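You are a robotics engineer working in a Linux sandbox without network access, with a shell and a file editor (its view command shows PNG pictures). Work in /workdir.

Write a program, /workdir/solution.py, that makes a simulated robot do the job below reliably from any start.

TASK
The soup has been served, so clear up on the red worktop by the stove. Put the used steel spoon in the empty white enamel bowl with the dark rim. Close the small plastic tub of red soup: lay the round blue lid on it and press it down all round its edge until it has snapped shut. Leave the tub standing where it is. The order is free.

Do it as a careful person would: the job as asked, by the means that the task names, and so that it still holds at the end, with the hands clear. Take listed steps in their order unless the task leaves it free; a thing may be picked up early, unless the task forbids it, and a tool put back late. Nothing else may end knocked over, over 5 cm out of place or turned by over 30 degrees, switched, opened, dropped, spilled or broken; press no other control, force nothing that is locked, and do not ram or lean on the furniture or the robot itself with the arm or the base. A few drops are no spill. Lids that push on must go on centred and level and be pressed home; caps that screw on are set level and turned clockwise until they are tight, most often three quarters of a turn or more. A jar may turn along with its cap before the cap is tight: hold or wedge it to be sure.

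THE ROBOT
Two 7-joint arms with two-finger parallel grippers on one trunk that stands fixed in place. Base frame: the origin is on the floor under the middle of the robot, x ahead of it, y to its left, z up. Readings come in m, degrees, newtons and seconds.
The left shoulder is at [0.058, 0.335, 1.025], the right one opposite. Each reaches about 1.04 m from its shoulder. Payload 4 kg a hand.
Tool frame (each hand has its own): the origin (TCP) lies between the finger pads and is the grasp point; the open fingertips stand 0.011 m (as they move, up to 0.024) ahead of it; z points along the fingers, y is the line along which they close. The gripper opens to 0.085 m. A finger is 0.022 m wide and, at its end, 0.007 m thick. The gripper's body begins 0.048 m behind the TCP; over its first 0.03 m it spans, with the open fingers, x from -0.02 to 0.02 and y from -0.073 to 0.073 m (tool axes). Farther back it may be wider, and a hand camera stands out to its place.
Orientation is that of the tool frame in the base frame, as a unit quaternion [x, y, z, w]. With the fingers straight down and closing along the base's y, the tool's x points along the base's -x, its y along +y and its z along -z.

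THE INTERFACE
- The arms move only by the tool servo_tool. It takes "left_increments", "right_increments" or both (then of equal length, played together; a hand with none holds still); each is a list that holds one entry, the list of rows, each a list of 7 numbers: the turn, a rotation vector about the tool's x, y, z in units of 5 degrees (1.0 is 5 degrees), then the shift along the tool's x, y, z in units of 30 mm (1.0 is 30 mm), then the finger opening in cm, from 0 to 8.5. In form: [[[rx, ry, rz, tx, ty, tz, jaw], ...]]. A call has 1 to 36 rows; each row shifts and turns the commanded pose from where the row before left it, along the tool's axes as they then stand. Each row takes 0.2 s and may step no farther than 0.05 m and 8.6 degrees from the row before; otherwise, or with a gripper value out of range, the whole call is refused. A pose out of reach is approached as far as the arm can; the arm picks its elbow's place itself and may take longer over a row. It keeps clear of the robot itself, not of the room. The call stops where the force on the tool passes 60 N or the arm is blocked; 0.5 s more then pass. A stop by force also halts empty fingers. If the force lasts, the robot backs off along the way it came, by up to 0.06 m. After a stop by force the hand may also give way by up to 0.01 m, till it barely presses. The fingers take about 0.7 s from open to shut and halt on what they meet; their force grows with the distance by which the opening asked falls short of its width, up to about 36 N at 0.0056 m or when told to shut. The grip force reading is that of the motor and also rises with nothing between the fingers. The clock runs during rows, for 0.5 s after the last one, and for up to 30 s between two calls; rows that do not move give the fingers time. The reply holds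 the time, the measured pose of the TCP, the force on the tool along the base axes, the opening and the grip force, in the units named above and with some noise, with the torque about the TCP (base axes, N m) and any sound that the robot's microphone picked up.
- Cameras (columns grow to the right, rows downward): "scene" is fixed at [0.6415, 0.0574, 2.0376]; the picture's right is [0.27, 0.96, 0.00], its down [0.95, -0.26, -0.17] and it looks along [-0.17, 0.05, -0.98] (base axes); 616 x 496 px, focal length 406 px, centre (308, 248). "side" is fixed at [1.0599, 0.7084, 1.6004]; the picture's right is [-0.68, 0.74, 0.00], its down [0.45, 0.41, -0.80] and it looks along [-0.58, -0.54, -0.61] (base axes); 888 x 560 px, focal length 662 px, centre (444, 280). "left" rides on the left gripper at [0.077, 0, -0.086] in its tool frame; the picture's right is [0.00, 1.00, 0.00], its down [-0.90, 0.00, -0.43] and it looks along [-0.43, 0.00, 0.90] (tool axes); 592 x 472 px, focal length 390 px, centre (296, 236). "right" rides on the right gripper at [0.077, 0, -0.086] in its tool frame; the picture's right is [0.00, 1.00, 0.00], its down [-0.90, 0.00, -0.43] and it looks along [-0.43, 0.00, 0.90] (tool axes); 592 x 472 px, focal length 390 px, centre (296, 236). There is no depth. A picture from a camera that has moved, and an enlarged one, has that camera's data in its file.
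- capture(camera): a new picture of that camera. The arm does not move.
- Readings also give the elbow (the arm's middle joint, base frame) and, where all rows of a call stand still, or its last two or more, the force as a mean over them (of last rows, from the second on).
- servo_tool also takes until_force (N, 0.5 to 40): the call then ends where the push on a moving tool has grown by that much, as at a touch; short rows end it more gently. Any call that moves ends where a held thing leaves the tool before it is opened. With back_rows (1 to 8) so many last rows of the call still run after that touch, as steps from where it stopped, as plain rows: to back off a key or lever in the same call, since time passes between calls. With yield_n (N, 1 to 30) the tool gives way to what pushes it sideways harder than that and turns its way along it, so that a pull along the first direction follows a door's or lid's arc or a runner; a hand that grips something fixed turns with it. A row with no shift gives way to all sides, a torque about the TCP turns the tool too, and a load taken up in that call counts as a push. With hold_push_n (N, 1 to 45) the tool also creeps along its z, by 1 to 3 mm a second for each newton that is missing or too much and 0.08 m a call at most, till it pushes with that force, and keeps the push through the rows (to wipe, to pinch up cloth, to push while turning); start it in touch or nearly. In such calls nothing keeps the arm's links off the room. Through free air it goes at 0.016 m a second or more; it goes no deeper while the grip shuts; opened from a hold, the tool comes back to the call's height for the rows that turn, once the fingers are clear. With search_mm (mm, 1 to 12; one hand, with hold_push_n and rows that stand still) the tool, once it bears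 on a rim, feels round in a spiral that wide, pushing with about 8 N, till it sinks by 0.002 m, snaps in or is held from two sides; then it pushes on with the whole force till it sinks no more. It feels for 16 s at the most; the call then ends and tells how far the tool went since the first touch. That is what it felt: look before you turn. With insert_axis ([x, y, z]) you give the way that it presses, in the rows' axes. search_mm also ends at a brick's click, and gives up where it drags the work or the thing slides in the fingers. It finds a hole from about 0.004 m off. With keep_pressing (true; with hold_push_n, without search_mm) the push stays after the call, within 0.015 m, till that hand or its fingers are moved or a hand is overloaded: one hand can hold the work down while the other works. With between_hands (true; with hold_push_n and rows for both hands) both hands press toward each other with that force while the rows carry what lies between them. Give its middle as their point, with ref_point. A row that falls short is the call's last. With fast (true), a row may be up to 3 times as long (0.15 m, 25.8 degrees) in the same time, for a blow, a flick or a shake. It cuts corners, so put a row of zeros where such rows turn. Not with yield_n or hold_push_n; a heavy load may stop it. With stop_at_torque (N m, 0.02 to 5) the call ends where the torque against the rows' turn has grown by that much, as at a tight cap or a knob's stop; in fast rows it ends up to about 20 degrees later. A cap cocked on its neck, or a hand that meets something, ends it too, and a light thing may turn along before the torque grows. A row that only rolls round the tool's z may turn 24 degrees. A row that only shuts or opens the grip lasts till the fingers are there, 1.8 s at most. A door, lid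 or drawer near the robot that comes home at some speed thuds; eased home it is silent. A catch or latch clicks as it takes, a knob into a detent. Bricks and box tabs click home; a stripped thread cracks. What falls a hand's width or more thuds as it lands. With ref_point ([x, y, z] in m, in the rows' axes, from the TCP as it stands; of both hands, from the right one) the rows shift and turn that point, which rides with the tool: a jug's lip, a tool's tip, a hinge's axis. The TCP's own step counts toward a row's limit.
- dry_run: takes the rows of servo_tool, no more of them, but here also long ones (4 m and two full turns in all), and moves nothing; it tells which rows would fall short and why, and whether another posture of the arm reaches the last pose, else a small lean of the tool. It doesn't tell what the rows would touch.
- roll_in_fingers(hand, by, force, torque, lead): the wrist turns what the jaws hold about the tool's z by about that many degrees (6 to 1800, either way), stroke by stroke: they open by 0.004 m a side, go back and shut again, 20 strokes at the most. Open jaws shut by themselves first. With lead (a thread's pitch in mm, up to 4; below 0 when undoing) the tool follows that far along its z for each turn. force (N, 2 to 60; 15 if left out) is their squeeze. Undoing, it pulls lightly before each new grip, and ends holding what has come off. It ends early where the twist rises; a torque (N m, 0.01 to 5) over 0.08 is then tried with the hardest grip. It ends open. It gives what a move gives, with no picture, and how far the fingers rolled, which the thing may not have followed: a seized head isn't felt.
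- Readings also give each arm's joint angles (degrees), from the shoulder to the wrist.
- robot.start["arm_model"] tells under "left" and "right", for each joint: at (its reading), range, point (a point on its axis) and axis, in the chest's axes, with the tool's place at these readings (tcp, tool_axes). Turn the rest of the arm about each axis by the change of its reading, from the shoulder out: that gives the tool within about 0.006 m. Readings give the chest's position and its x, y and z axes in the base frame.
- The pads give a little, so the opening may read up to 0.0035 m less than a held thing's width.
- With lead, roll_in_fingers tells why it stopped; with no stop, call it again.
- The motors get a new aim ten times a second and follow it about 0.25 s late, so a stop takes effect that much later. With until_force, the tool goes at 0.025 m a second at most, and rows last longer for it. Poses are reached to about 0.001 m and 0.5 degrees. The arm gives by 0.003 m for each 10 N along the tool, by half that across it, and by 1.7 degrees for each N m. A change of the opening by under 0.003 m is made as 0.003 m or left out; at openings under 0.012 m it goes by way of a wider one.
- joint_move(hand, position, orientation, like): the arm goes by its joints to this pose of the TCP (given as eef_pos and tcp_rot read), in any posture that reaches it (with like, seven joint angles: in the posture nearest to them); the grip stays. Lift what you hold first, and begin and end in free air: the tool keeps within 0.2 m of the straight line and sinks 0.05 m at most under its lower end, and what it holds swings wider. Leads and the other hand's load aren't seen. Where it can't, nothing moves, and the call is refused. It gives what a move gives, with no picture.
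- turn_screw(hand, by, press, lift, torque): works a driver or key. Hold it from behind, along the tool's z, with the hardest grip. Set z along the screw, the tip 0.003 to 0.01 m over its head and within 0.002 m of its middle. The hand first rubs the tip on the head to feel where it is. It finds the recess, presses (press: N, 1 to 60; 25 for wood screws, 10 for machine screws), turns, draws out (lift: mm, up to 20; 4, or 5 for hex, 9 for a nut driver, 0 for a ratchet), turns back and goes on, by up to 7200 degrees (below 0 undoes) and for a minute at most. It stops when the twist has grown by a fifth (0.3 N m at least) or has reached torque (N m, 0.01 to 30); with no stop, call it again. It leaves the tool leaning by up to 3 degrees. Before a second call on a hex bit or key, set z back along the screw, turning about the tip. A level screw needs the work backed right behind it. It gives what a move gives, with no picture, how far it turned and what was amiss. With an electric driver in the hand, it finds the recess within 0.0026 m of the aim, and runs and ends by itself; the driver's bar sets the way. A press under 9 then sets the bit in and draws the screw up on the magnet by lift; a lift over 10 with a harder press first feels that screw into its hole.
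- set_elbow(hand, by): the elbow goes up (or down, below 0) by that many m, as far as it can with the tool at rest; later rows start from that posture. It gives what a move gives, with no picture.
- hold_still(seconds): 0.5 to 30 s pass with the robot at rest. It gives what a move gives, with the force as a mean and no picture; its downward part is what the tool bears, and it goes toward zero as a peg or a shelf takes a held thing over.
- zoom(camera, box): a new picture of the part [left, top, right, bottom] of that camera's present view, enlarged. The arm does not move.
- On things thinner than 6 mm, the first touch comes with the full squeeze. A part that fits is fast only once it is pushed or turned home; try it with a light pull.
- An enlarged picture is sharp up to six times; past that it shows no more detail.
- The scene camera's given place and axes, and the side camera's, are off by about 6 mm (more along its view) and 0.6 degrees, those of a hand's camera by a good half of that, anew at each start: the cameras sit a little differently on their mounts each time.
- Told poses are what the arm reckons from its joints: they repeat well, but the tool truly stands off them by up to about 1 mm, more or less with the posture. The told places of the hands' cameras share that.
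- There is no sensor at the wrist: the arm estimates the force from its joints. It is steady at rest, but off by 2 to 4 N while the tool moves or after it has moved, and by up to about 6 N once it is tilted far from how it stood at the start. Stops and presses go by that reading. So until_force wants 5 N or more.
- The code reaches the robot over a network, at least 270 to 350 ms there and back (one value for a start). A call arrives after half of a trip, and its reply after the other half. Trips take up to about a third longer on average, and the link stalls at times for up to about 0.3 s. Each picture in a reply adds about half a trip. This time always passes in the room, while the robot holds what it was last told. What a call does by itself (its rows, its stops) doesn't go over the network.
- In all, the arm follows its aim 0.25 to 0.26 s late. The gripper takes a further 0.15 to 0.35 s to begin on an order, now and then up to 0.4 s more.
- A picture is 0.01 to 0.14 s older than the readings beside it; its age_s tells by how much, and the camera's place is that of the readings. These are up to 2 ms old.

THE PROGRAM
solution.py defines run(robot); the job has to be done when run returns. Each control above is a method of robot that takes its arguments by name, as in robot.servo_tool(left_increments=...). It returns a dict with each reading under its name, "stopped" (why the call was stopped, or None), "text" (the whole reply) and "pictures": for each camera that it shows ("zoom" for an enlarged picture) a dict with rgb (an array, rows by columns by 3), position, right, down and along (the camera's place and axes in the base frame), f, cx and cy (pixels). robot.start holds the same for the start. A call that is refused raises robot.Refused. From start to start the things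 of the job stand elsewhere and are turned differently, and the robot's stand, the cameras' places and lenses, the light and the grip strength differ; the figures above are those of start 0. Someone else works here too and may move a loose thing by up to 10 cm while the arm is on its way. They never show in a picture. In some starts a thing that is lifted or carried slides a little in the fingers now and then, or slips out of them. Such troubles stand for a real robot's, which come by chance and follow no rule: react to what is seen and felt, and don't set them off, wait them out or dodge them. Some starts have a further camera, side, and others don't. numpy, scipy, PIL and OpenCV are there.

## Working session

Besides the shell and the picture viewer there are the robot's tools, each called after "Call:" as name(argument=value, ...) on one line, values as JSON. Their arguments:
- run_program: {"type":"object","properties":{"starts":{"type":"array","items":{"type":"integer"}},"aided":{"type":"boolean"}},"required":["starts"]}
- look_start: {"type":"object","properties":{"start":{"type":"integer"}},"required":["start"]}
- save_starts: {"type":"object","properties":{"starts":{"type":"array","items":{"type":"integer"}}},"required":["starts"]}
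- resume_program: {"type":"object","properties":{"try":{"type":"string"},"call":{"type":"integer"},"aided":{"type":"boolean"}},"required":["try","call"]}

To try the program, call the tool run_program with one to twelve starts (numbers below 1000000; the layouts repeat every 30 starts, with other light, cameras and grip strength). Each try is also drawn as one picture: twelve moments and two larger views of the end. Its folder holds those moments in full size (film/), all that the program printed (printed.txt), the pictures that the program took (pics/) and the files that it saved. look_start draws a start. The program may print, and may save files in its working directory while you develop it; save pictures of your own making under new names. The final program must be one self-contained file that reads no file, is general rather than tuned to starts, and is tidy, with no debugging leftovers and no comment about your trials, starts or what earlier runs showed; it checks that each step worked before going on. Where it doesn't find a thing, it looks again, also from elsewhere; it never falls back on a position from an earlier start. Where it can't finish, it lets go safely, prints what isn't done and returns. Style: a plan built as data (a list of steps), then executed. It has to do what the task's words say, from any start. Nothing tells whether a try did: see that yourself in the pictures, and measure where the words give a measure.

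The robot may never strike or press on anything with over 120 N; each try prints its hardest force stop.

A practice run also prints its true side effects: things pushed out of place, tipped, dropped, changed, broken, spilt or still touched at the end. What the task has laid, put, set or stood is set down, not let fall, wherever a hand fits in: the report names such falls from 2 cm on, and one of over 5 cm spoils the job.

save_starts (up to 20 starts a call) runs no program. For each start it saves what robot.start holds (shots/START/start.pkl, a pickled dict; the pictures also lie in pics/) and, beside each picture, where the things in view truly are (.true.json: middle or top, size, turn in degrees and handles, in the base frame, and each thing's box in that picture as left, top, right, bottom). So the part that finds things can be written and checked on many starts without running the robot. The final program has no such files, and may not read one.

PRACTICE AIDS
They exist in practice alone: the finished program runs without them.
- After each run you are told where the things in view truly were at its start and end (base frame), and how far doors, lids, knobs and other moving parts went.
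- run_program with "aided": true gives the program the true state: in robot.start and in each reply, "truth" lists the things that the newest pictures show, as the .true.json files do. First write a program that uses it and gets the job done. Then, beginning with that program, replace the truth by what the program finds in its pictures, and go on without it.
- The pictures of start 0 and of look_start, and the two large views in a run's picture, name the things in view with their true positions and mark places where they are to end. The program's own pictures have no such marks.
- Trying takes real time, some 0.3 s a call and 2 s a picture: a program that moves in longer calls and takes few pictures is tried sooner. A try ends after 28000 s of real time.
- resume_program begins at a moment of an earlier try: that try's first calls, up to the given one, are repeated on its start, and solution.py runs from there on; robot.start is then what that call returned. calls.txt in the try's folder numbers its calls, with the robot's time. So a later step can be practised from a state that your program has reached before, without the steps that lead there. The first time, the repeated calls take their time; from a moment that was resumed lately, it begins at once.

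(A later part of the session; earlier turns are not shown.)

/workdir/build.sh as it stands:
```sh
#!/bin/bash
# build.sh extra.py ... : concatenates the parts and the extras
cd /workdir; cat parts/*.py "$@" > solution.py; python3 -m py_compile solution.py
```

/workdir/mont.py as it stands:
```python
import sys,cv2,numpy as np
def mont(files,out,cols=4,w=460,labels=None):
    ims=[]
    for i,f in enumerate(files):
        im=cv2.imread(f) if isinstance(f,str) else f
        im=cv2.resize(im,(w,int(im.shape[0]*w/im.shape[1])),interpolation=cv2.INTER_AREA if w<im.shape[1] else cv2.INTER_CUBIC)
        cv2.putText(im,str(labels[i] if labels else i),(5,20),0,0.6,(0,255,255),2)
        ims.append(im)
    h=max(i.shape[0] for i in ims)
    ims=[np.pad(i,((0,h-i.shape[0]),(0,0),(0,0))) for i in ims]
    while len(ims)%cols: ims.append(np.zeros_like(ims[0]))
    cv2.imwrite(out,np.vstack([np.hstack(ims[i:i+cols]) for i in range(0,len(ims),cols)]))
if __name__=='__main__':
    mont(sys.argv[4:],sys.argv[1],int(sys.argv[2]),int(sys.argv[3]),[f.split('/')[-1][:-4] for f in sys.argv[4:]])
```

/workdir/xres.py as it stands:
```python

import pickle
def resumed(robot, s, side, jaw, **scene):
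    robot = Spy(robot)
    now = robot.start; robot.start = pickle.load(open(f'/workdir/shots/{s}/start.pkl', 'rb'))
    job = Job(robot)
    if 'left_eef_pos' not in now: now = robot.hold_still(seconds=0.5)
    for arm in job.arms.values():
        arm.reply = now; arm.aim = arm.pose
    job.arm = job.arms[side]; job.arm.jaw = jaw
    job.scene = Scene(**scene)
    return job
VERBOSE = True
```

Call:
resume_program(try="runs/040_start129", call=13, aided=true)

```text
start 129: the program crashed; ended at 52 s after 5 calls; force stops 0; side effects: none; picture: runs/047_start129/film.png
truly, at the start (base frame, m): spoon middle [0.687, 0.092, 0.914], turned 20.0 degrees; enamel bowl middle [0.877, -0.052, 0.953], turned 89.0 degrees; soup tub middle [0.731, -0.181, 0.945], turned 39.0 degrees; soup tub lid middle [0.631, -0.094, 0.915], turned -135.0 degrees
truly, at the end (base frame, m): spoon middle [0.687, 0.092, 0.914], turned 20.0 degrees; enamel bowl middle [0.877, -0.052, 0.953], turned 89.0 degrees; soup tub middle [0.731, -0.181, 0.945], turned 39.0 degrees; soup tub lid middle [0.631, -0.094, 0.915], turned -135.0 degrees; stove-side top drawer middle [0.761, -0.05, 0.768], slid to 0.0 (shut 0.0, open 0.41); front right burner knob middle [0.764, 0.339, 0.824], turned to 0.0 degrees (shut 0.0, open 170.0); back right burner knob middle [0.831, 0.406, 0.824], turned to 0.0 degrees (shut 0.0, open 170.0); stove-side second drawer middle [0.76, -0.049, 0.602], slid to 0.0 (shut 0.0, open 0.41)
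truly, parts that move: stove-side top drawer slides from 0 (shut) to 410 (open) mm: 0 at the start, 0 to 0 on the way, 0 at the end; front right burner knob turns from 0 (shut) to 170 (open) degrees: 0 at the start, 0 to 0 on the way, 0 at the end; stove-side second drawer slides from 0 (shut) to 410 (open) mm: 0 at the start, 0 to 0 on the way, 0 at the end; back right burner knob turns from 0 (shut) to 170 (open) degrees: 0 at the start, 0 to 0 on the way, 0 at the end
[-0.1109  0.3305  0.8589]
  #1 joint_move l t=48 [0.4902, 0.2503, 1.1353] F [1.8, -0.5, -1.1] gap 0.0851 G 0.0 [-38  12  -6 123 -80  76  43]
  #2 servo_tool l t=50 [0.5397, 0.1993, 0.934] F [3.2, -0.3, 0.6] gap 0.0851 G 0.0 [ -27   45   -9  129 -102   68   85]
  #3 capture left spoon [0.687, 0.092, 0.914] y20.0 t0 [0.91, 0.919]; bowl [0.877, -0.052, 0.953] y89.0 t0 [0.91, 0.995]; tub [0.731, -0.181, 0.945] y39.0 t0 [0.91, 0.98]; lid [0.631, -0.094, 0.915] y-135.0 t0 [0.91, 0.92]
  #4 capture left spoon [0.687, 0.092, 0.914] y20.0 t0 [0.91, 0.919]; bowl [0.877, -0.052, 0.953] y89.0 t0 [0.91, 0.995]; tub [0.731, -0.181, 0.945] y39.0 t0 [0.91, 0.98]; lid [0.631, -0.094, 0.915] y-135.0 t0 [0.91, 0.92]
Traceback (most recent call last):
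  File "solution.py", line 1470, in run
    shot()
    ~~~~^^
  File "solution.py", line 1469, in shot
    robot.zoom(camera='left', box=[int(max(c[0] - h * 0.6, 0)), int(max(c[1] - h, 0)), int(min(c[0] + h * 0.6, 591)), int(min(c[1] + h, 471))])
    ~~~~~~~~~~^^^^^^^^^^^^^^^^^^^^^^^^^^^^^^^^^^^^^^^^^^^^^^^^^^^^^^^^^^^^^^^^^^^^^^^^^^^^^^^^^^^^^^^^^^^^^^^^^^^^^^^^^^^^^^^^^^^^^^^^^^^^^^^^^
  File "solution.py", line 1432, in call
    print('  #%d %s %s t=%.0f' % (s.n, name, h[0], r['time']), r[h + '_eef_pos'], 'F', r[h + '_force'], 'gap', r[h + '_finger_gap'], 'G', r[h + '_grip_force'], np.round(r[h + '_joint angles']).astype(int), *extra)
                                                   ~^^^^^^^^
KeyError: 'time'
```

```bash
cd /workdir && sed -i 's/robot.zoom(/robot.r.zoom(/; s/robot.capture(camera=.left.); v = /v = /' x9.py && ./build.sh xdev.py xres.py x9.py
```

```text
(no output)
```

Call:
resume_program(try="runs/040_start129", call=13, aided=true)

```text
start 129: the program ran to its end; ended at 61 s after 12 calls; force stops 0; side effects: spoon is still touched; picture: runs/048_start129/film.png
truly, at the start (base frame, m): spoon middle [0.687, 0.092, 0.914], turned 20.0 degrees; enamel bowl middle [0.877, -0.052, 0.953], turned 89.0 degrees; soup tub middle [0.731, -0.181, 0.945], turned 39.0 degrees; soup tub lid middle [0.631, -0.094, 0.915], turned -135.0 degrees
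truly, at the end (base frame, m): spoon middle [0.687, 0.091, 0.924], turned 21.0 degrees; enamel bowl middle [0.877, -0.052, 0.953], turned 89.0 degrees; soup tub middle [0.731, -0.181, 0.945], turned 39.0 degrees; soup tub lid middle [0.631, -0.094, 0.915], turned -135.0 degrees; stove-side top drawer middle [0.761, -0.05, 0.768], slid to 0.0 (shut 0.0, open 0.41); front right burner knob middle [0.764, 0.339, 0.824], turned to 0.0 degrees (shut 0.0, open 170.0); back right burner knob middle [0.831, 0.406, 0.824], turned to 0.0 degrees (shut 0.0, open 170.0); stove-side second drawer middle [0.76, -0.049, 0.602], slid to 0.0 (shut 0.0, open 0.41)
truly, parts that move: stove-side top drawer slides from 0 (shut) to 410 (open) mm: 0 at the start, 0 to 0 on the way, 0 at the end; front right burner knob turns from 0 (shut) to 170 (open) degrees: 0 at the start, 0 to 0 on the way, 0 at the end; stove-side second drawer slides from 0 (shut) to 410 (open) mm: 0 at the start, 0 to 0 on the way, 0 at the end; back right burner knob turns from 0 (shut) to 170 (open) degrees: 0 at the start, 0 to 0 on the way, 0 at the end
[-0.1109  0.3305  0.8589]
  #1 joint_move l t=48 [0.4903, 0.2503, 1.1354] F [1.5, -0.9, -1.1] gap 0.0851 G 0.0 [-38  12  -6 123 -80  77  44]
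  #2 servo_tool l t=50 [0.5399, 0.1996, 0.934] F [2.8, -0.6, 0.5] gap 0.0851 G 0.1 [ -27   45   -8  129 -102   68   85]
  #3 capture left spoon [0.687, 0.092, 0.914] y20.0 t0 [0.91, 0.919]; bowl [0.877, -0.052, 0.953] y89.0 t0 [0.91, 0.995]; tub [0.731, -0.181, 0.945] y39.0 t0 [0.91, 0.98]; lid [0.631, -0.094, 0.915] y-135.0 t0 [0.91, 0.92]
  #4 servo_tool r t=54 [0.6281, 0.0689, 0.9352] F [-1.5, 1.5, 0.1] gap 0.0396 G 0.3 [ 30  44 -16  67  24  51 -32] stopped in row 10 (right hand): the force on the tool changed by as much as was asked; the
  #5 servo_tool r t=55 [0.6282, 0.0692, 0.9352] F [-2.4, 0.7, 3.8] gap 0.04 G 0.3 [ 30  44 -16  67  24  50 -32]
  #6 servo_tool r t=57 [0.6287, 0.069, 0.9369] F [-0.9, 1.7, 4.4] gap 0.0163 G 21.9 [ 30  44 -16  67  24  51 -32]
  #7 capture left spoon [0.687, 0.091, 0.914] y21.0 t0 [0.91, 0.919]; bowl [0.877, -0.052, 0.953] y89.0 t0 [0.91, 0.995]; tub [0.731, -0.181, 0.945] y39.0 t0 [0.91, 0.98]; lid [0.631, -0.094, 0.915] y-135.0 t0 [0.91, 0.92]
  #8 servo_tool r t=60 [0.6286, 0.0689, 0.9467] F [-0.7, 1.2, -3.7] gap 0.0163 G 21.9 [ 30  44 -16  65  23  53 -31]
  #9 capture left spoon [0.687, 0.091, 0.924] y21.0 t0 [0.92, 0.929]; bowl [0.877, -0.052, 0.953] y89.0 t0 [0.91, 0.995]; tub [0.731, -0.181, 0.945] y39.0 t0 [0.91, 0.98]; lid [0.631, -0.094, 0.915] y-135.0 t0 [0.91, 0.92]
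```

```bash
cd /workdir && d=$(ls -d runs/*_start129 | tail -1); ls $d/pics/*.png; python3 mont.py tmp/m.png 3 590 $(ls $d/pics/*.png | grep -v 000_ | grep -E 'left|zoom' | awk 'NR%2==1'; ls $d/pics/*.png | grep -v 000_ | grep -E 'left|zoom'| awk 'NR%2==0')
```

```text
runs/048_start129/pics/020_right.png
runs/048_start129/pics/024_left.png
runs/048_start129/pics/025_zoom.png
runs/048_start129/pics/030_left.png
runs/048_start129/pics/031_zoom.png
runs/048_start129/pics/033_left.png
runs/048_start129/pics/034_zoom.png
```

View /workdir/tmp/m.png

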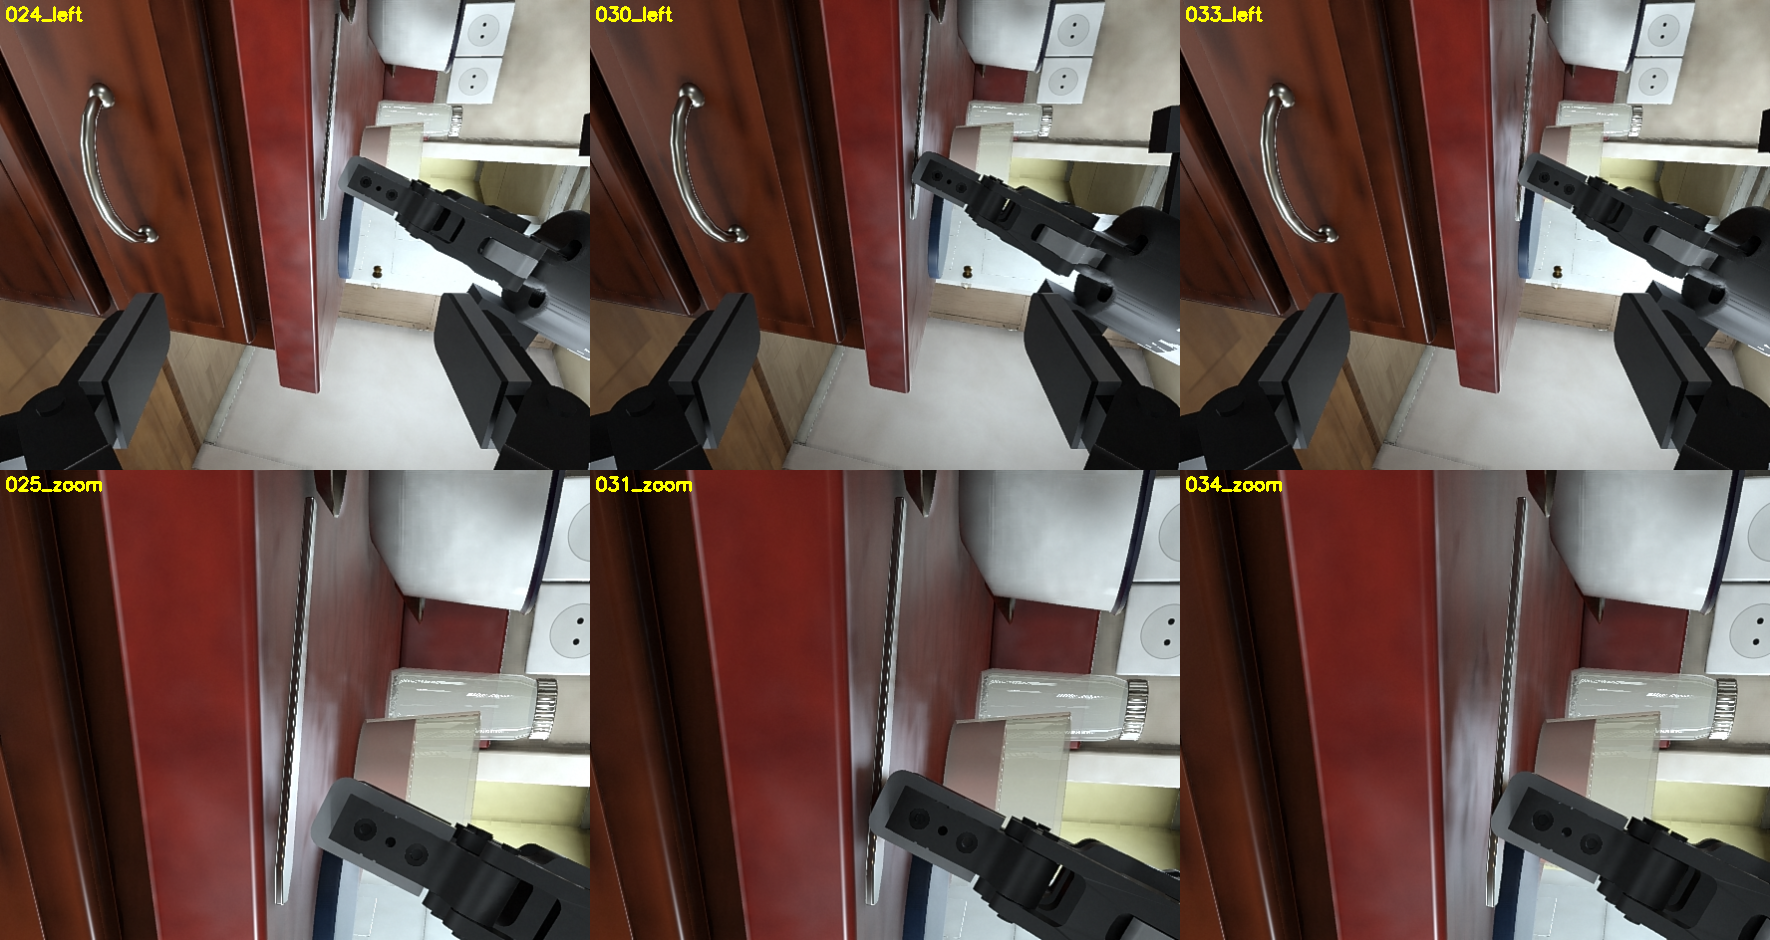

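```bash
cd /workdir; ls; ls parts; wc -l parts/*; cat build.sh; cat parts/a_base.py parts/b_view.py
```

```text
__pycache__
build.sh
dev.py
ex.py
kin.py
lib0.py
log.txt
mont.py
par.sh
parts
pics
runs
shots
show.sh
solution.py
start0
t_b.py
t_cal.py
t_cal2.py
t_col.py
t_find.py
t_grasps.py
t_plan.py
t_plan2.py
t_sim.py
t_sim_hooks.py
t_sw.py
t_u.py
t_why.py
tab.py
tmp
x1.py
x2.py
x3.py
x4.py
x5.py
x6.py
x7.py
x8.py
x9.py
xdev.py
xres.py
a_base.py
b_view.py
c_find.py
d_arm.py
e_spoonplan.py
f_motion.py
g_job.py
h_spoon.py
i_lid.py
j_plan.py
   89 parts/a_base.py
  115 parts/b_view.py
  242 parts/c_find.py
  148 parts/d_arm.py
  117 parts/e_spoonplan.py
  154 parts/f_motion.py
  116 parts/g_job.py
   95 parts/h_spoon.py
  254 parts/i_lid.py
   66 parts/j_plan.py
 1396 total
#!/bin/bash
# build.sh extra.py ... : concatenates the parts and the extras
cd /workdir; cat parts/*.py "$@" > solution.py; python3 -m py_compile solution.py
"""Clear up after the soup: put the spoon in the enamel bowl and snap the lid onto the tub.

The fixed camera gives a first idea of where things are, and the hand cameras, calibrated on their own finger
pads, give the exact places. Every move is first simulated with a model of the arm and the furniture. The lid
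is too wide for the jaws, so it is slid part way over the worktop's free edge and taken by its faces.
"""
import copy
from dataclasses import dataclass

import cv2
import numpy as np
from scipy.spatial.transform import Rotation

UP = np.array([0.0, 0.0, 1.0])

# Sizes (m). A round thing's shape is its radius at the top, its radius at the foot and its height.
TOP_Z, TOP_THICK, TOP_WIDTH, TOP_DEPTH = 0.91, 0.04, 0.41, 0.66
LID_R, LID_H = 0.058, 0.010
TUB_R, TUB_Z = 0.055, TOP_Z + 0.070
BOWL_R, BOWL_Z = 0.076, TOP_Z + 0.084
LID, TUB, BOWL = (LID_R, LID_R, LID_H), (TUB_R, 0.046, TUB_Z - TOP_Z), (BOWL_R, BOWL_R, 0.0)
OPEN = 0.085


class Trouble(Exception):
    """A step did not work; the executor decides whether to try again."""


# ---------------------------------------------------------------- geometry

def unit(v):
    v = np.asarray(v, float)
    return v / (np.linalg.norm(v, axis=-1, keepdims=True) + 1e-15)


def heading(degrees):
    a = np.radians(degrees)
    return np.stack([np.cos(a), np.sin(a), np.zeros_like(a)], -1)


def bearing(v):
    return np.degrees(np.arctan2(v[..., 1], v[..., 0]))


def wrap(degrees):
    return (degrees + 180) % 360 - 180


def at_height(points, z):
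    return np.asarray(points, float)[..., :2] @ np.eye(2, 3) + np.asarray(z)[..., None] * UP


def apart(a, b):
    """Distance as seen from above."""
    return np.linalg.norm(a[..., :2] - b[..., :2], axis=-1)


def grid(*values):
    """All combinations of the values, one to a row."""
    return np.stack(np.meshgrid(*values, indexing='ij'), -1).reshape(-1, len(values))


def turn(axis, degrees):
    return Rotation.from_rotvec(np.radians(degrees)[..., None] * np.eye(3)['xyz'.index(axis)]).as_matrix()


def turned(axes, v):
    return (axes @ np.asarray(v, float)[..., None])[..., 0]


def tool_axes(azimuth, tilt, roll):
    """Fingers `tilt` degrees from straight down, toward `azimuth`. Roll 180 has the camera on top, 90 on the left."""
    return turn('z', azimuth) @ turn('y', 180 - tilt) @ turn('z', roll)


def between(a, b, pace, swing):
    """Evenly spaced poses after pose a up to pose b. A pose is a position and axes, or arrays of them."""
    rotation = Rotation.from_matrix(np.swapaxes(a[1], -1, -2) @ b[1]).as_rotvec()
    count = max(np.linalg.norm(b[0] - a[0], axis=-1).max() / pace, np.degrees(np.linalg.norm(rotation, axis=-1)).max() / swing)
    shares = np.linspace(0, 1, int(count - 1e-6) + 2)[1:]
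    return [(a[0] + t * (b[0] - a[0]), a[1] @ Rotation.from_rotvec(t * rotation).as_matrix()) for t in shares]


def shifted(pose, by):
    return pose[0] + by, pose[1]


def pick(poses, which):
    return [(position[which], axes[which]) for position, axes in poses]


# ---------------------------------------------------------------- pictures

class View:
    """A picture with its camera, and the colour measures that tell the things apart."""

    def __init__(self, picture):
        red, green, blue = cv2.split(np.asarray(picture['rgb'], np.float32))
        total = red + green + blue + 20
        self.pale = np.minimum(np.minimum(red, green), blue)
        self.blue = blue - red
        self.warm = (red - green) / total
        self.crimson = (red - 2 * green + blue - 2 * np.abs(green - blue)) / total
        self.clear = np.pad(np.ones(np.subtract(red.shape, 4), np.uint8), 2)
        self.place = np.array(picture['position'], float)
        self.axes = Rotation.from_matrix(np.array([picture[k] for k in ('right', 'down', 'along')]).T).as_matrix()
        self.f = picture['f']
        self.centre = np.array([picture['cx'], picture['cy']], float)

    def remounted(self, mount):
        """The same picture with the camera shifted (m) and turned (rad) in its own axes."""
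        other = copy.copy(self)
        other.place = self.place + self.axes @ mount[:3]
        other.axes = self.axes @ Rotation.from_rotvec(mount[3:]).as_matrix()
        return other

    def pixels(self, points):
        local = (points - self.place) @ self.axes
        return self.centre + self.f * local[..., :2] / np.maximum(local[..., 2:], 1e-3)

    def hide(self, corners):
        """Leave out of account what lies behind the convex body with these corners."""
        cv2.fillConvexPoly(self.clear, cv2.convexHull(self.pixels(corners).round().astype(np.int32)), 0)

    def shows(self, pixels):
        return sample(self.clear, pixels) > 0

    def scale(self, point):
        """Pixels to the metre at this point."""
        return self.f / max((point - self.place) @ self.axes[:, 2], 0.02)


def sample(image, pixels):
    """The image at these pixels (rows by columns by 2); zero outside."""
    where = np.clip(pixels - 0.5, -9, 9999).astype(np.float32)
    return cv2.remap(image, where[..., 0], where[..., 1], cv2.INTER_LINEAR)


def contrast(view, image, points, outward, most):
    """For each row of edge points, how much higher `image` is just inside than just outside (at most 1)."""
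    scores = []
    for rows in np.array_split(points, len(points) // 2000 + 1):
        inside, outside = view.pixels(rows - outward), view.pixels(rows + outward)
        step = np.clip((sample(image, inside) - sample(image, outside)) / most, -0.5, 1)
        scores.append((step * view.shows(inside) * view.shows(outside)).mean(1))
    return np.concatenate(scores)


def in_picture(view, points, along, outward):
    """Edge points with the edge's direction and a direction off the thing, as pixels and normals to the edge."""
    pixels = view.pixels(points)
    along, outward = (view.pixels(points + 1e-4 * way) - pixels for way in (along, outward))
    across = unit(along[:, ::-1] * [1, -1])
    return pixels, across * np.sign((across * outward).sum(1, keepdims=True))


def fit_edges(view, image, outline, guess, spread, reaches, least_step):
    """Fit a shape to the edges at which `image` falls from inside to outside.

    outline(values) gives the shape's edge in the picture, and `spread` how far each value may be off the
    guess. Returns the values and the share of the edge in view that the picture bears out.
    """
    guess, spread = np.asarray(guess, float), np.asarray(spread, float)
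    values = guess
    for reach in reaches:
        points, outward = outline(values)
        pace = max(0.5, reach / 16)
        offsets = np.arange(-reach - 2 * pace, reach + 2.5 * pace, pace)
        rays = points[:, None] + offsets[:, None] * outward[:, None]
        profile = sample(cv2.GaussianBlur(image, (0, 0), max(0.6, pace)), rays)
        fall = profile[:, :-4] - profile[:, 4:]
        peak = np.clip((fall * (1 - 0.5 * (offsets[2:-2] / reach) ** 2)).argmax(1), 1, fall.shape[1] - 2)
        before, top, after = (fall[np.arange(len(fall)), peak + k] for k in (-1, 0, 1))
        vertex = np.clip(0.5 * (before - after) / np.minimum(before - 2 * top + after, -1e-9), -1, 1)
        exists = outward.any(1)
        in_view = exists & view.shows(rays).all(1)
        good = in_view & (top > least_step)
        if good.sum() < 8:
            return values, 0.0
        miss = (offsets[peak + 2] + vertex * pace)[good]
        slope = np.stack([((outline(values + 1e-4 * step)[0] - points) * outward).sum(1)[good] * 1e4
                          for step in np.diag(spread)], 1)
        change = np.zeros(len(values))
        for width in np.geomspace(reach, max(0.4, reach / 5), 10):
            weighted = slope.T / (width ** 2 + (miss - slope @ change) ** 2)
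            change = np.linalg.solve(weighted @ slope + np.eye(len(values)), weighted @ miss - (values - guess) / spread)
        values = values + change * spread
    return values, (np.abs(miss - slope @ change) < 0.4 * reach).sum() / max(in_view.sum(), 0.7 * exists.sum())


def calibrate(view, pose, gap):
    """The mounting error of a hand camera, from the light strips on the sides of its open finger pads."""
    x, inner, outer, near, far = 0.011, gap / 2 + 0.0015, gap / 2 + 0.0067, -0.0265, 0.0078
    long, short = np.linspace(near + 0.002, far - 0.002, 12), np.linspace(inner + 0.001, outer - 0.001, 6)
    edges = [([x, side * y, z], [0, side * out, 0]) for side in (-1, 1)
             for y, out in ((inner, -1), (outer, 1)) for z in long]
    edges += [([x, side * y, z], [0, 0, out]) for side in (-1, 1) for z, out in ((near, -1), (far, 1)) for y in short]
    points, outward = (turned(pose[1], part) for part in zip(*edges))
    points, along = points + pose[0], np.cross(pose[1][:, 0], outward)
    shifts = grid(*[np.linspace(-0.009, 0.009, 19)] * 2, np.linspace(-0.014, 0.014, 15))
    scores = contrast(view, np.log(view.pale + 20), points - turned(view.axes, shifts)[:, None], 0.0012 * outward, 0.6)
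    mount, support = fit_edges(view, view.pale, lambda m: in_picture(view.remounted(m), points, along, outward),
                               [*shifts[scores.argmax()], 0, 0, 0], [0.01] * 3 + [0.003] * 3, (6, 3, 2.5), 10)
    return mount if support > 0.8 else None
```

```bash
cd /workdir; cat parts/c_find.py
```

```text
# ---------------------------------------------------------------- finding things

@dataclass
class Worktop:
    """Its front corner on the free side; `u` runs from there to the wall and `v` to the stove."""
    corner: np.ndarray
    azimuth: float

    @property
    def u(self):
        return heading(self.azimuth)

    @property
    def v(self):
        return heading(self.azimuth + 90)

    def local(self, points):
        return (points - at_height(self.corner, 0)) @ turn('z', self.azimuth)

    def point(self, u, v, z):
        return at_height(self.corner + np.multiply.outer(u, self.u) + np.multiply.outer(v, self.v), z)

    def places(self, z, pace):
        return self.point(*grid(np.arange(-0.02, TOP_DEPTH - 0.1, pace), np.arange(-0.02, TOP_WIDTH + 0.03, pace)).T, z)


@dataclass
class Spoon:
    centre: np.ndarray
    azimuth: float  # toward its head

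    def point(self, along):
        return self.centre + np.multiply.outer(along, heading(self.azimuth))


def worktop_edges(view, corner, azimuth, count):
    """The front and free edges as the camera sees them: the slab's lower edge where its side shows."""
    u, v = heading(azimuth), heading(azimuth + 90)
    along, outward = np.repeat([v, u], count, 0), np.repeat([-u, -v], count, 0)
    points = corner[..., None, :] + np.tile(np.linspace(0.01, 0.39, count), 2)[:, None] * along
    return points - TOP_THICK * UP * (((view.place - points) * outward).sum(-1, keepdims=True) > 0), along, outward


def fit_worktop(view, near, reach):
    reaches = np.maximum(4, np.array([reach, reach / 2, 0.003]) * view.scale(near.point(0.1, 0.1, TOP_Z)))
    values, support = fit_edges(view, view.crimson, lambda w: in_picture(view, *worktop_edges(view, at_height(w, TOP_Z), w[2], 60)),
                                [*near.corner[:2], near.azimuth], [reach, reach, 50 * reach], reaches, 0.05)
    return Worktop(at_height(values, TOP_Z), values[2]), support


def find_worktop(view):
    corners = grid(np.arange(0.2, 0.8, 0.01), np.arange(-0.35, 0.3, 0.01), [TOP_Z])
    smooth, found = cv2.GaussianBlur(view.crimson, (0, 0), 1.5), []
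    for azimuth in range(-70, -19, 5):
        points, _, outward = worktop_edges(view, corners, azimuth, 16)
        scores = contrast(view, smooth, points, 0.012 * outward, 0.2)
        found.append((scores.max(), scores.argmax(), azimuth))
    _, best, azimuth = max(found)
    top, support = fit_worktop(view, Worktop(corners[best], azimuth), 0.025)
    return top if support > 0.5 else None


def round_outline(view, shape, centre, normal=UP):
    """The outline, from any side, of a round thing with the middle of its top at `centre`."""
    radius, foot_radius, height = shape
    first = unit(np.cross([0, 1, 0], normal))
    plane = np.array([first, np.cross(normal, first)])
    eye = view.place - centre
    over, flare = eye @ normal, (radius - foot_radius) / max(height, 1e-6)
    grazing = np.degrees(np.arccos(np.clip((radius + flare * over) / np.linalg.norm(plane @ eye), -1, 1)))
    angles = np.arange(0, 360, 4.0)
    ring = heading(angles + bearing(plane @ eye))[:, :2] @ plane
    facing = np.abs(wrap(angles)) < grazing
    flanks = np.repeat(heading(bearing(plane @ eye) + np.array([-grazing, grazing]))[:, :2] @ plane, 12, 0)
    down = (foot_radius - radius) * flanks - height * normal
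    points = np.r_[radius * ring, foot_radius * ring - height * normal,
                   radius * flanks + np.tile(np.linspace(0.2, 0.8, 12), 2)[:, None] * down]
    along = np.r_[np.tile(np.cross(normal, ring), (2, 1)), unit(down)]
    long_flanks = height * np.linalg.norm(plane @ unit(eye)) * view.scale(centre) > 12 and 0 < grazing
    exists = np.r_[facing != (over > 0), facing != (over < -height), [long_flanks] * 24]
    return in_picture(view, centre + points, along, (points + height / 2 * normal) * exists[:, None])


def fit_round(view, image, shape, guess, step, reach=0.006):
    """Where an upright round thing near `guess` is, from the edges at which `image` falls outward."""
    values, support = fit_edges(
        view, image, lambda v: round_outline(view, np.add(shape, [v[3], v[3], 0]), v[:3]), [*guess, 0],
        [0.01, 0.01, 0.0005, 0.0005], np.maximum(3, np.array([reach, 0.003, 0.002]) * view.scale(guess)), step / 3)
    return at_height(values, guess[2]), support


def round_scores(view, image, shape, places, step):
    """How well the picture shows the outline of an upright round thing at each of these places."""
    radius, foot_radius, height = shape
    ring = heading(np.arange(32) * 360 / 32)
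    points = places[:, None] + radius * ring
    facing = ((view.place - points) * (height * ring - (radius - foot_radius) * UP)).sum(-1, keepdims=True) > 0
    points = points + facing * ((foot_radius - radius) * ring - height * UP)
    return contrast(view, cv2.GaussianBlur(image, (0, 0), 0.7), points, 0.003 * ring, step)


def find_round(view, image, shape, places, step, accept):
    """The middle of the top of the round thing with this shape whose inside passes `accept`, seen from above."""
    scores = round_scores(view, image, shape, places, step)
    disc = np.linspace(0.15, 0.85, 8)[:, None, None] * shape[0] * heading(np.arange(0, 360, 12))
    for _ in range(4):
        guess = places[scores.argmax()]
        centre, support = fit_round(view, image, shape, guess, step)
        inside = view.pixels(centre + disc)
        seen = view.shows(inside)
        if support > 0.55 and seen.any() and accept(lambda measure: sample(measure, inside)[seen]):
            return centre
        scores[apart(places, guess) < 0.03] = -1
    return None


def find_tub(view, top):
    return find_round(view, view.pale, TUB, top.places(TUB_Z, 0.004), 50, lambda inside: (inside(view.warm) > 0.2).mean() > 0.12)


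def find_tub_under(view, lid):
    """The tub from its foot and flanks, for a lid that lies on it."""
    ring = 1.02 * LID_R * heading(np.arange(0, 360, 15))
    rest = copy.copy(view)
    rest.clear = view.clear.copy()
    rest.hide(lid + np.r_[ring + 0.003 * UP, ring - LID_H * UP])
    places = at_height(lid, TUB_Z) + grid(*[np.arange(-0.04, 0.041, 0.002)] * 2, [0])
    tub, support = fit_round(rest, view.pale, TUB, places[round_scores(rest, view.pale, TUB, places, 50).argmax()], 50, 0.004)
    return tub if support > 0.25 else None


def find_bowl(view, top):
    return find_round(view, np.log(view.pale + 15), BOWL, top.places(BOWL_Z, 0.003), 0.7,
                      lambda inside: ((np.abs(inside(view.warm)) < 0.1) & (inside(view.pale) > 25)).mean() > 0.6)


def shows_bowl(view, bowl):
    """Whether what the picture shows inside this rim is free of the worktop's red."""
    rings = view.pixels(bowl + np.multiply.outer((0.3, 0.6, 0.85), BOWL_R * heading(np.arange(0, 360, 5))))
    print('    shows_bowl', (view.shows(rings) & (sample(view.warm, rings) > 0.18)).sum(), view.shows(rings).sum())
    return (view.shows(rings) & (sample(view.warm, rings) > 0.18)).sum() <= 5 + 0.15 * view.shows(rings).sum()


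def fit_tilted_lid(view, guess, normal=UP, reach=0.012):
    """The middle of the lid's top and its upward direction, for a lid that need not lie level."""
    values, support = fit_edges(
        view, view.blue, lambda v: round_outline(view, LID, v[:3], unit([v[3], v[4], 1])), [*guess, *normal[:2]],
        [0.01, 0.01, 0.005, 0.1, 0.1], np.maximum(3, np.array([reach, reach / 2, 0.003, 0.0015]) * view.scale(guess)), 8)
    return values[:3], unit([values[3], values[4], 1]), support


def find_lid(view, top):
    """The lid and its upward direction, lying level on the worktop or else at any height and tilt."""
    lid = find_round(view, view.blue, LID, top.places(TOP_Z + LID_H, 0.004), 60, lambda inside: (inside(view.blue) > 15).mean() > 0.5)
    guesses = [] if lid is None else [lid]
    places = top.places(TUB_Z + LID_H / 2, 0.004)
    disc = places[:, None] + np.concatenate([r * LID_R * heading(np.arange(0, 360, 30)) for r in (0.4, 0.9)])
    blueness = np.clip(sample(view.blue, view.pixels(disc)), 0, 30).mean(1)
    if blueness.max() > 15:
        guesses.append(places[blueness > 0.95 * blueness.max()].mean(0))
    fits = [fit_tilted_lid(view, guess) for guess in guesses]
    centre, normal, support = max(fits, key=lambda fit: fit[2], default=(None, None, 0))
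    if support < 0.6:
        return None, None
    return (lid, UP) if lid is not None and centre[2] < lid[2] + 0.015 else (centre, normal)


def shows_lid(view, lid):
    """Whether what the picture shows of this place is blue inside the lid's edge and not outside it."""
    rings = view.pixels(lid + np.multiply.outer((0.5, 0.85, 1.25), LID_R * heading(np.arange(0, 360, 5))))
    agrees = (sample(view.blue, rings) > 5) == np.array([[True], [True], [False]])
    return (view.shows(rings) & ~agrees).sum() <= 0.15 * view.shows(rings).sum()


def handle_width(along):
    return np.interp(along, (-0.078, 0.032), (0.018, 0.006))


# One side of the spoon: along it from its middle, out from its axis, and up from what it lies on.
SPOON_SIDE = np.array([(s, handle_width(s) / 2, 0.002) for s in np.linspace(-0.078, 0.028, 16)]
                      + [(0.061 - 0.0295 * np.cos(a), 0.019 * np.sin(a), 0.008) for a in np.radians(range(30, 170, 15))])


def spoon_outline(view, values):
    side = np.r_[[(-0.09, 0.0035, 0.002), (-0.085, 0.007, 0.002)], SPOON_SIDE]
    edge = turned(turn('z', values[2]), np.r_[side, side[::-1] * [1, -1, 1]])
    along = unit(np.roll(edge, -1, 0) - np.roll(edge, 1, 0))
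    return in_picture(view, at_height(values, TOP_Z) + edge, along, np.cross(UP, along))


def fit_spoon(view, near, reach=0.008):
    values, support = fit_edges(view, -view.warm, lambda s: spoon_outline(view, s), [*near.centre[:2], near.azimuth],
                                [0.005, 0.005, 4], np.maximum(3, np.array([reach, 0.004, 0.002]) * view.scale(near.centre)), 0.05)
    return Spoon(at_height(values, TOP_Z), values[2]), support


def find_spoon(view, top):
    """The spoon lying on the worktop: a grey shape with red on both sides all along."""
    pace, border = 0.0015, 0.13
    u, v = np.meshgrid(np.arange(-border, TOP_DEPTH, pace), np.arange(-border, TOP_WIDTH + border, pace))
    pixels = view.pixels(top.point(u, v, TOP_Z + 0.003))
    red = np.where(view.shows(pixels), sample(cv2.GaussianBlur(view.warm, (0, 0), 0.6), pixels), np.float32(0.1))
    surround = cv2.blur(red, (21, 21))
    trough = (red == cv2.erode(red, np.ones((1, 3), np.uint8))) | (red == cv2.erode(red, np.ones((3, 1), np.uint8)))
    on_top = (np.minimum(u, v) > -0.02) & (u < TOP_DEPTH - 0.11) & (v < TOP_WIDTH + 0.02)
    rows, columns = np.nonzero(trough & on_top & (surround > 0.13) & (red < surround - 0.06))
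    if not len(rows):
        return None

    def redness(azimuth, share, beyond):
        shape = turned(turn('z', azimuth), SPOON_SIDE * [1, share, 1] + [0, beyond, 0])
        steps = np.round(shape / pace).astype(int)
        return red[rows[:, None] + steps[:, 1], columns[:, None] + steps[:, 0]]

    found = []
    for azimuth in range(0, 360, 4):
        inside = sum(redness(azimuth, share, 0) for share in (-0.5, 0, 0.5)) / 3
        beside = np.minimum(redness(azimuth, 1, 0.006), redness(azimuth, -1, -0.006))
        scores = np.clip((beside - inside) / 0.2, -0.3, 1).mean(1)
        found.append((scores.max(), rows[scores.argmax()], columns[scores.argmax()], azimuth))
    score, row, column, azimuth = max(found)
    spoon, support = fit_spoon(view, Spoon(top.point(u[row, column], v[row, column], TOP_Z), azimuth + top.azimuth))
    return spoon if score > 0.5 and support > 0.4 else None


def find_handle(view, bowl):
    """The end of the handle of a spoon that leans in the bowl: a strip unlike both its sides, running out over the rim."""
    crossing, skew, slope = grid(np.arange(0, 360, 2), np.arange(-30, 31, 6), (35, 42)).T
    beyond = np.linspace(-0.06, 0.036, 25)
    way = turned(turn('z', crossing + skew) @ turn('y', -slope), [1, 0, 0])
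    middle = (bowl + 0.002 * UP + BOWL_R * heading(crossing))[:, None] + beyond[:, None] * way[:, None]
    aside = (handle_width(-0.047 - beyond) / 2 + 0.003)[:, None] * heading(crossing + skew + 90)[:, None]
    image = cv2.GaussianBlur(np.log(view.pale + 15), (0, 0), 0.6)
    pixels = [view.pixels(middle + side * aside) for side in (-1, 0, 1)]
    left, strip, right = (sample(image, p) for p in pixels)
    unlike = np.maximum(strip - np.maximum(left, right), np.minimum(left, right) - strip)
    unlike = np.clip(unlike / 0.2, -0.5, 1) * view.shows(pixels[0]) * view.shows(pixels[2])
    scores = unlike.mean(1)
    print("    handle score", scores.max())
    return middle[scores.argmax(), -1] if scores.max() > 0.55 else None
```

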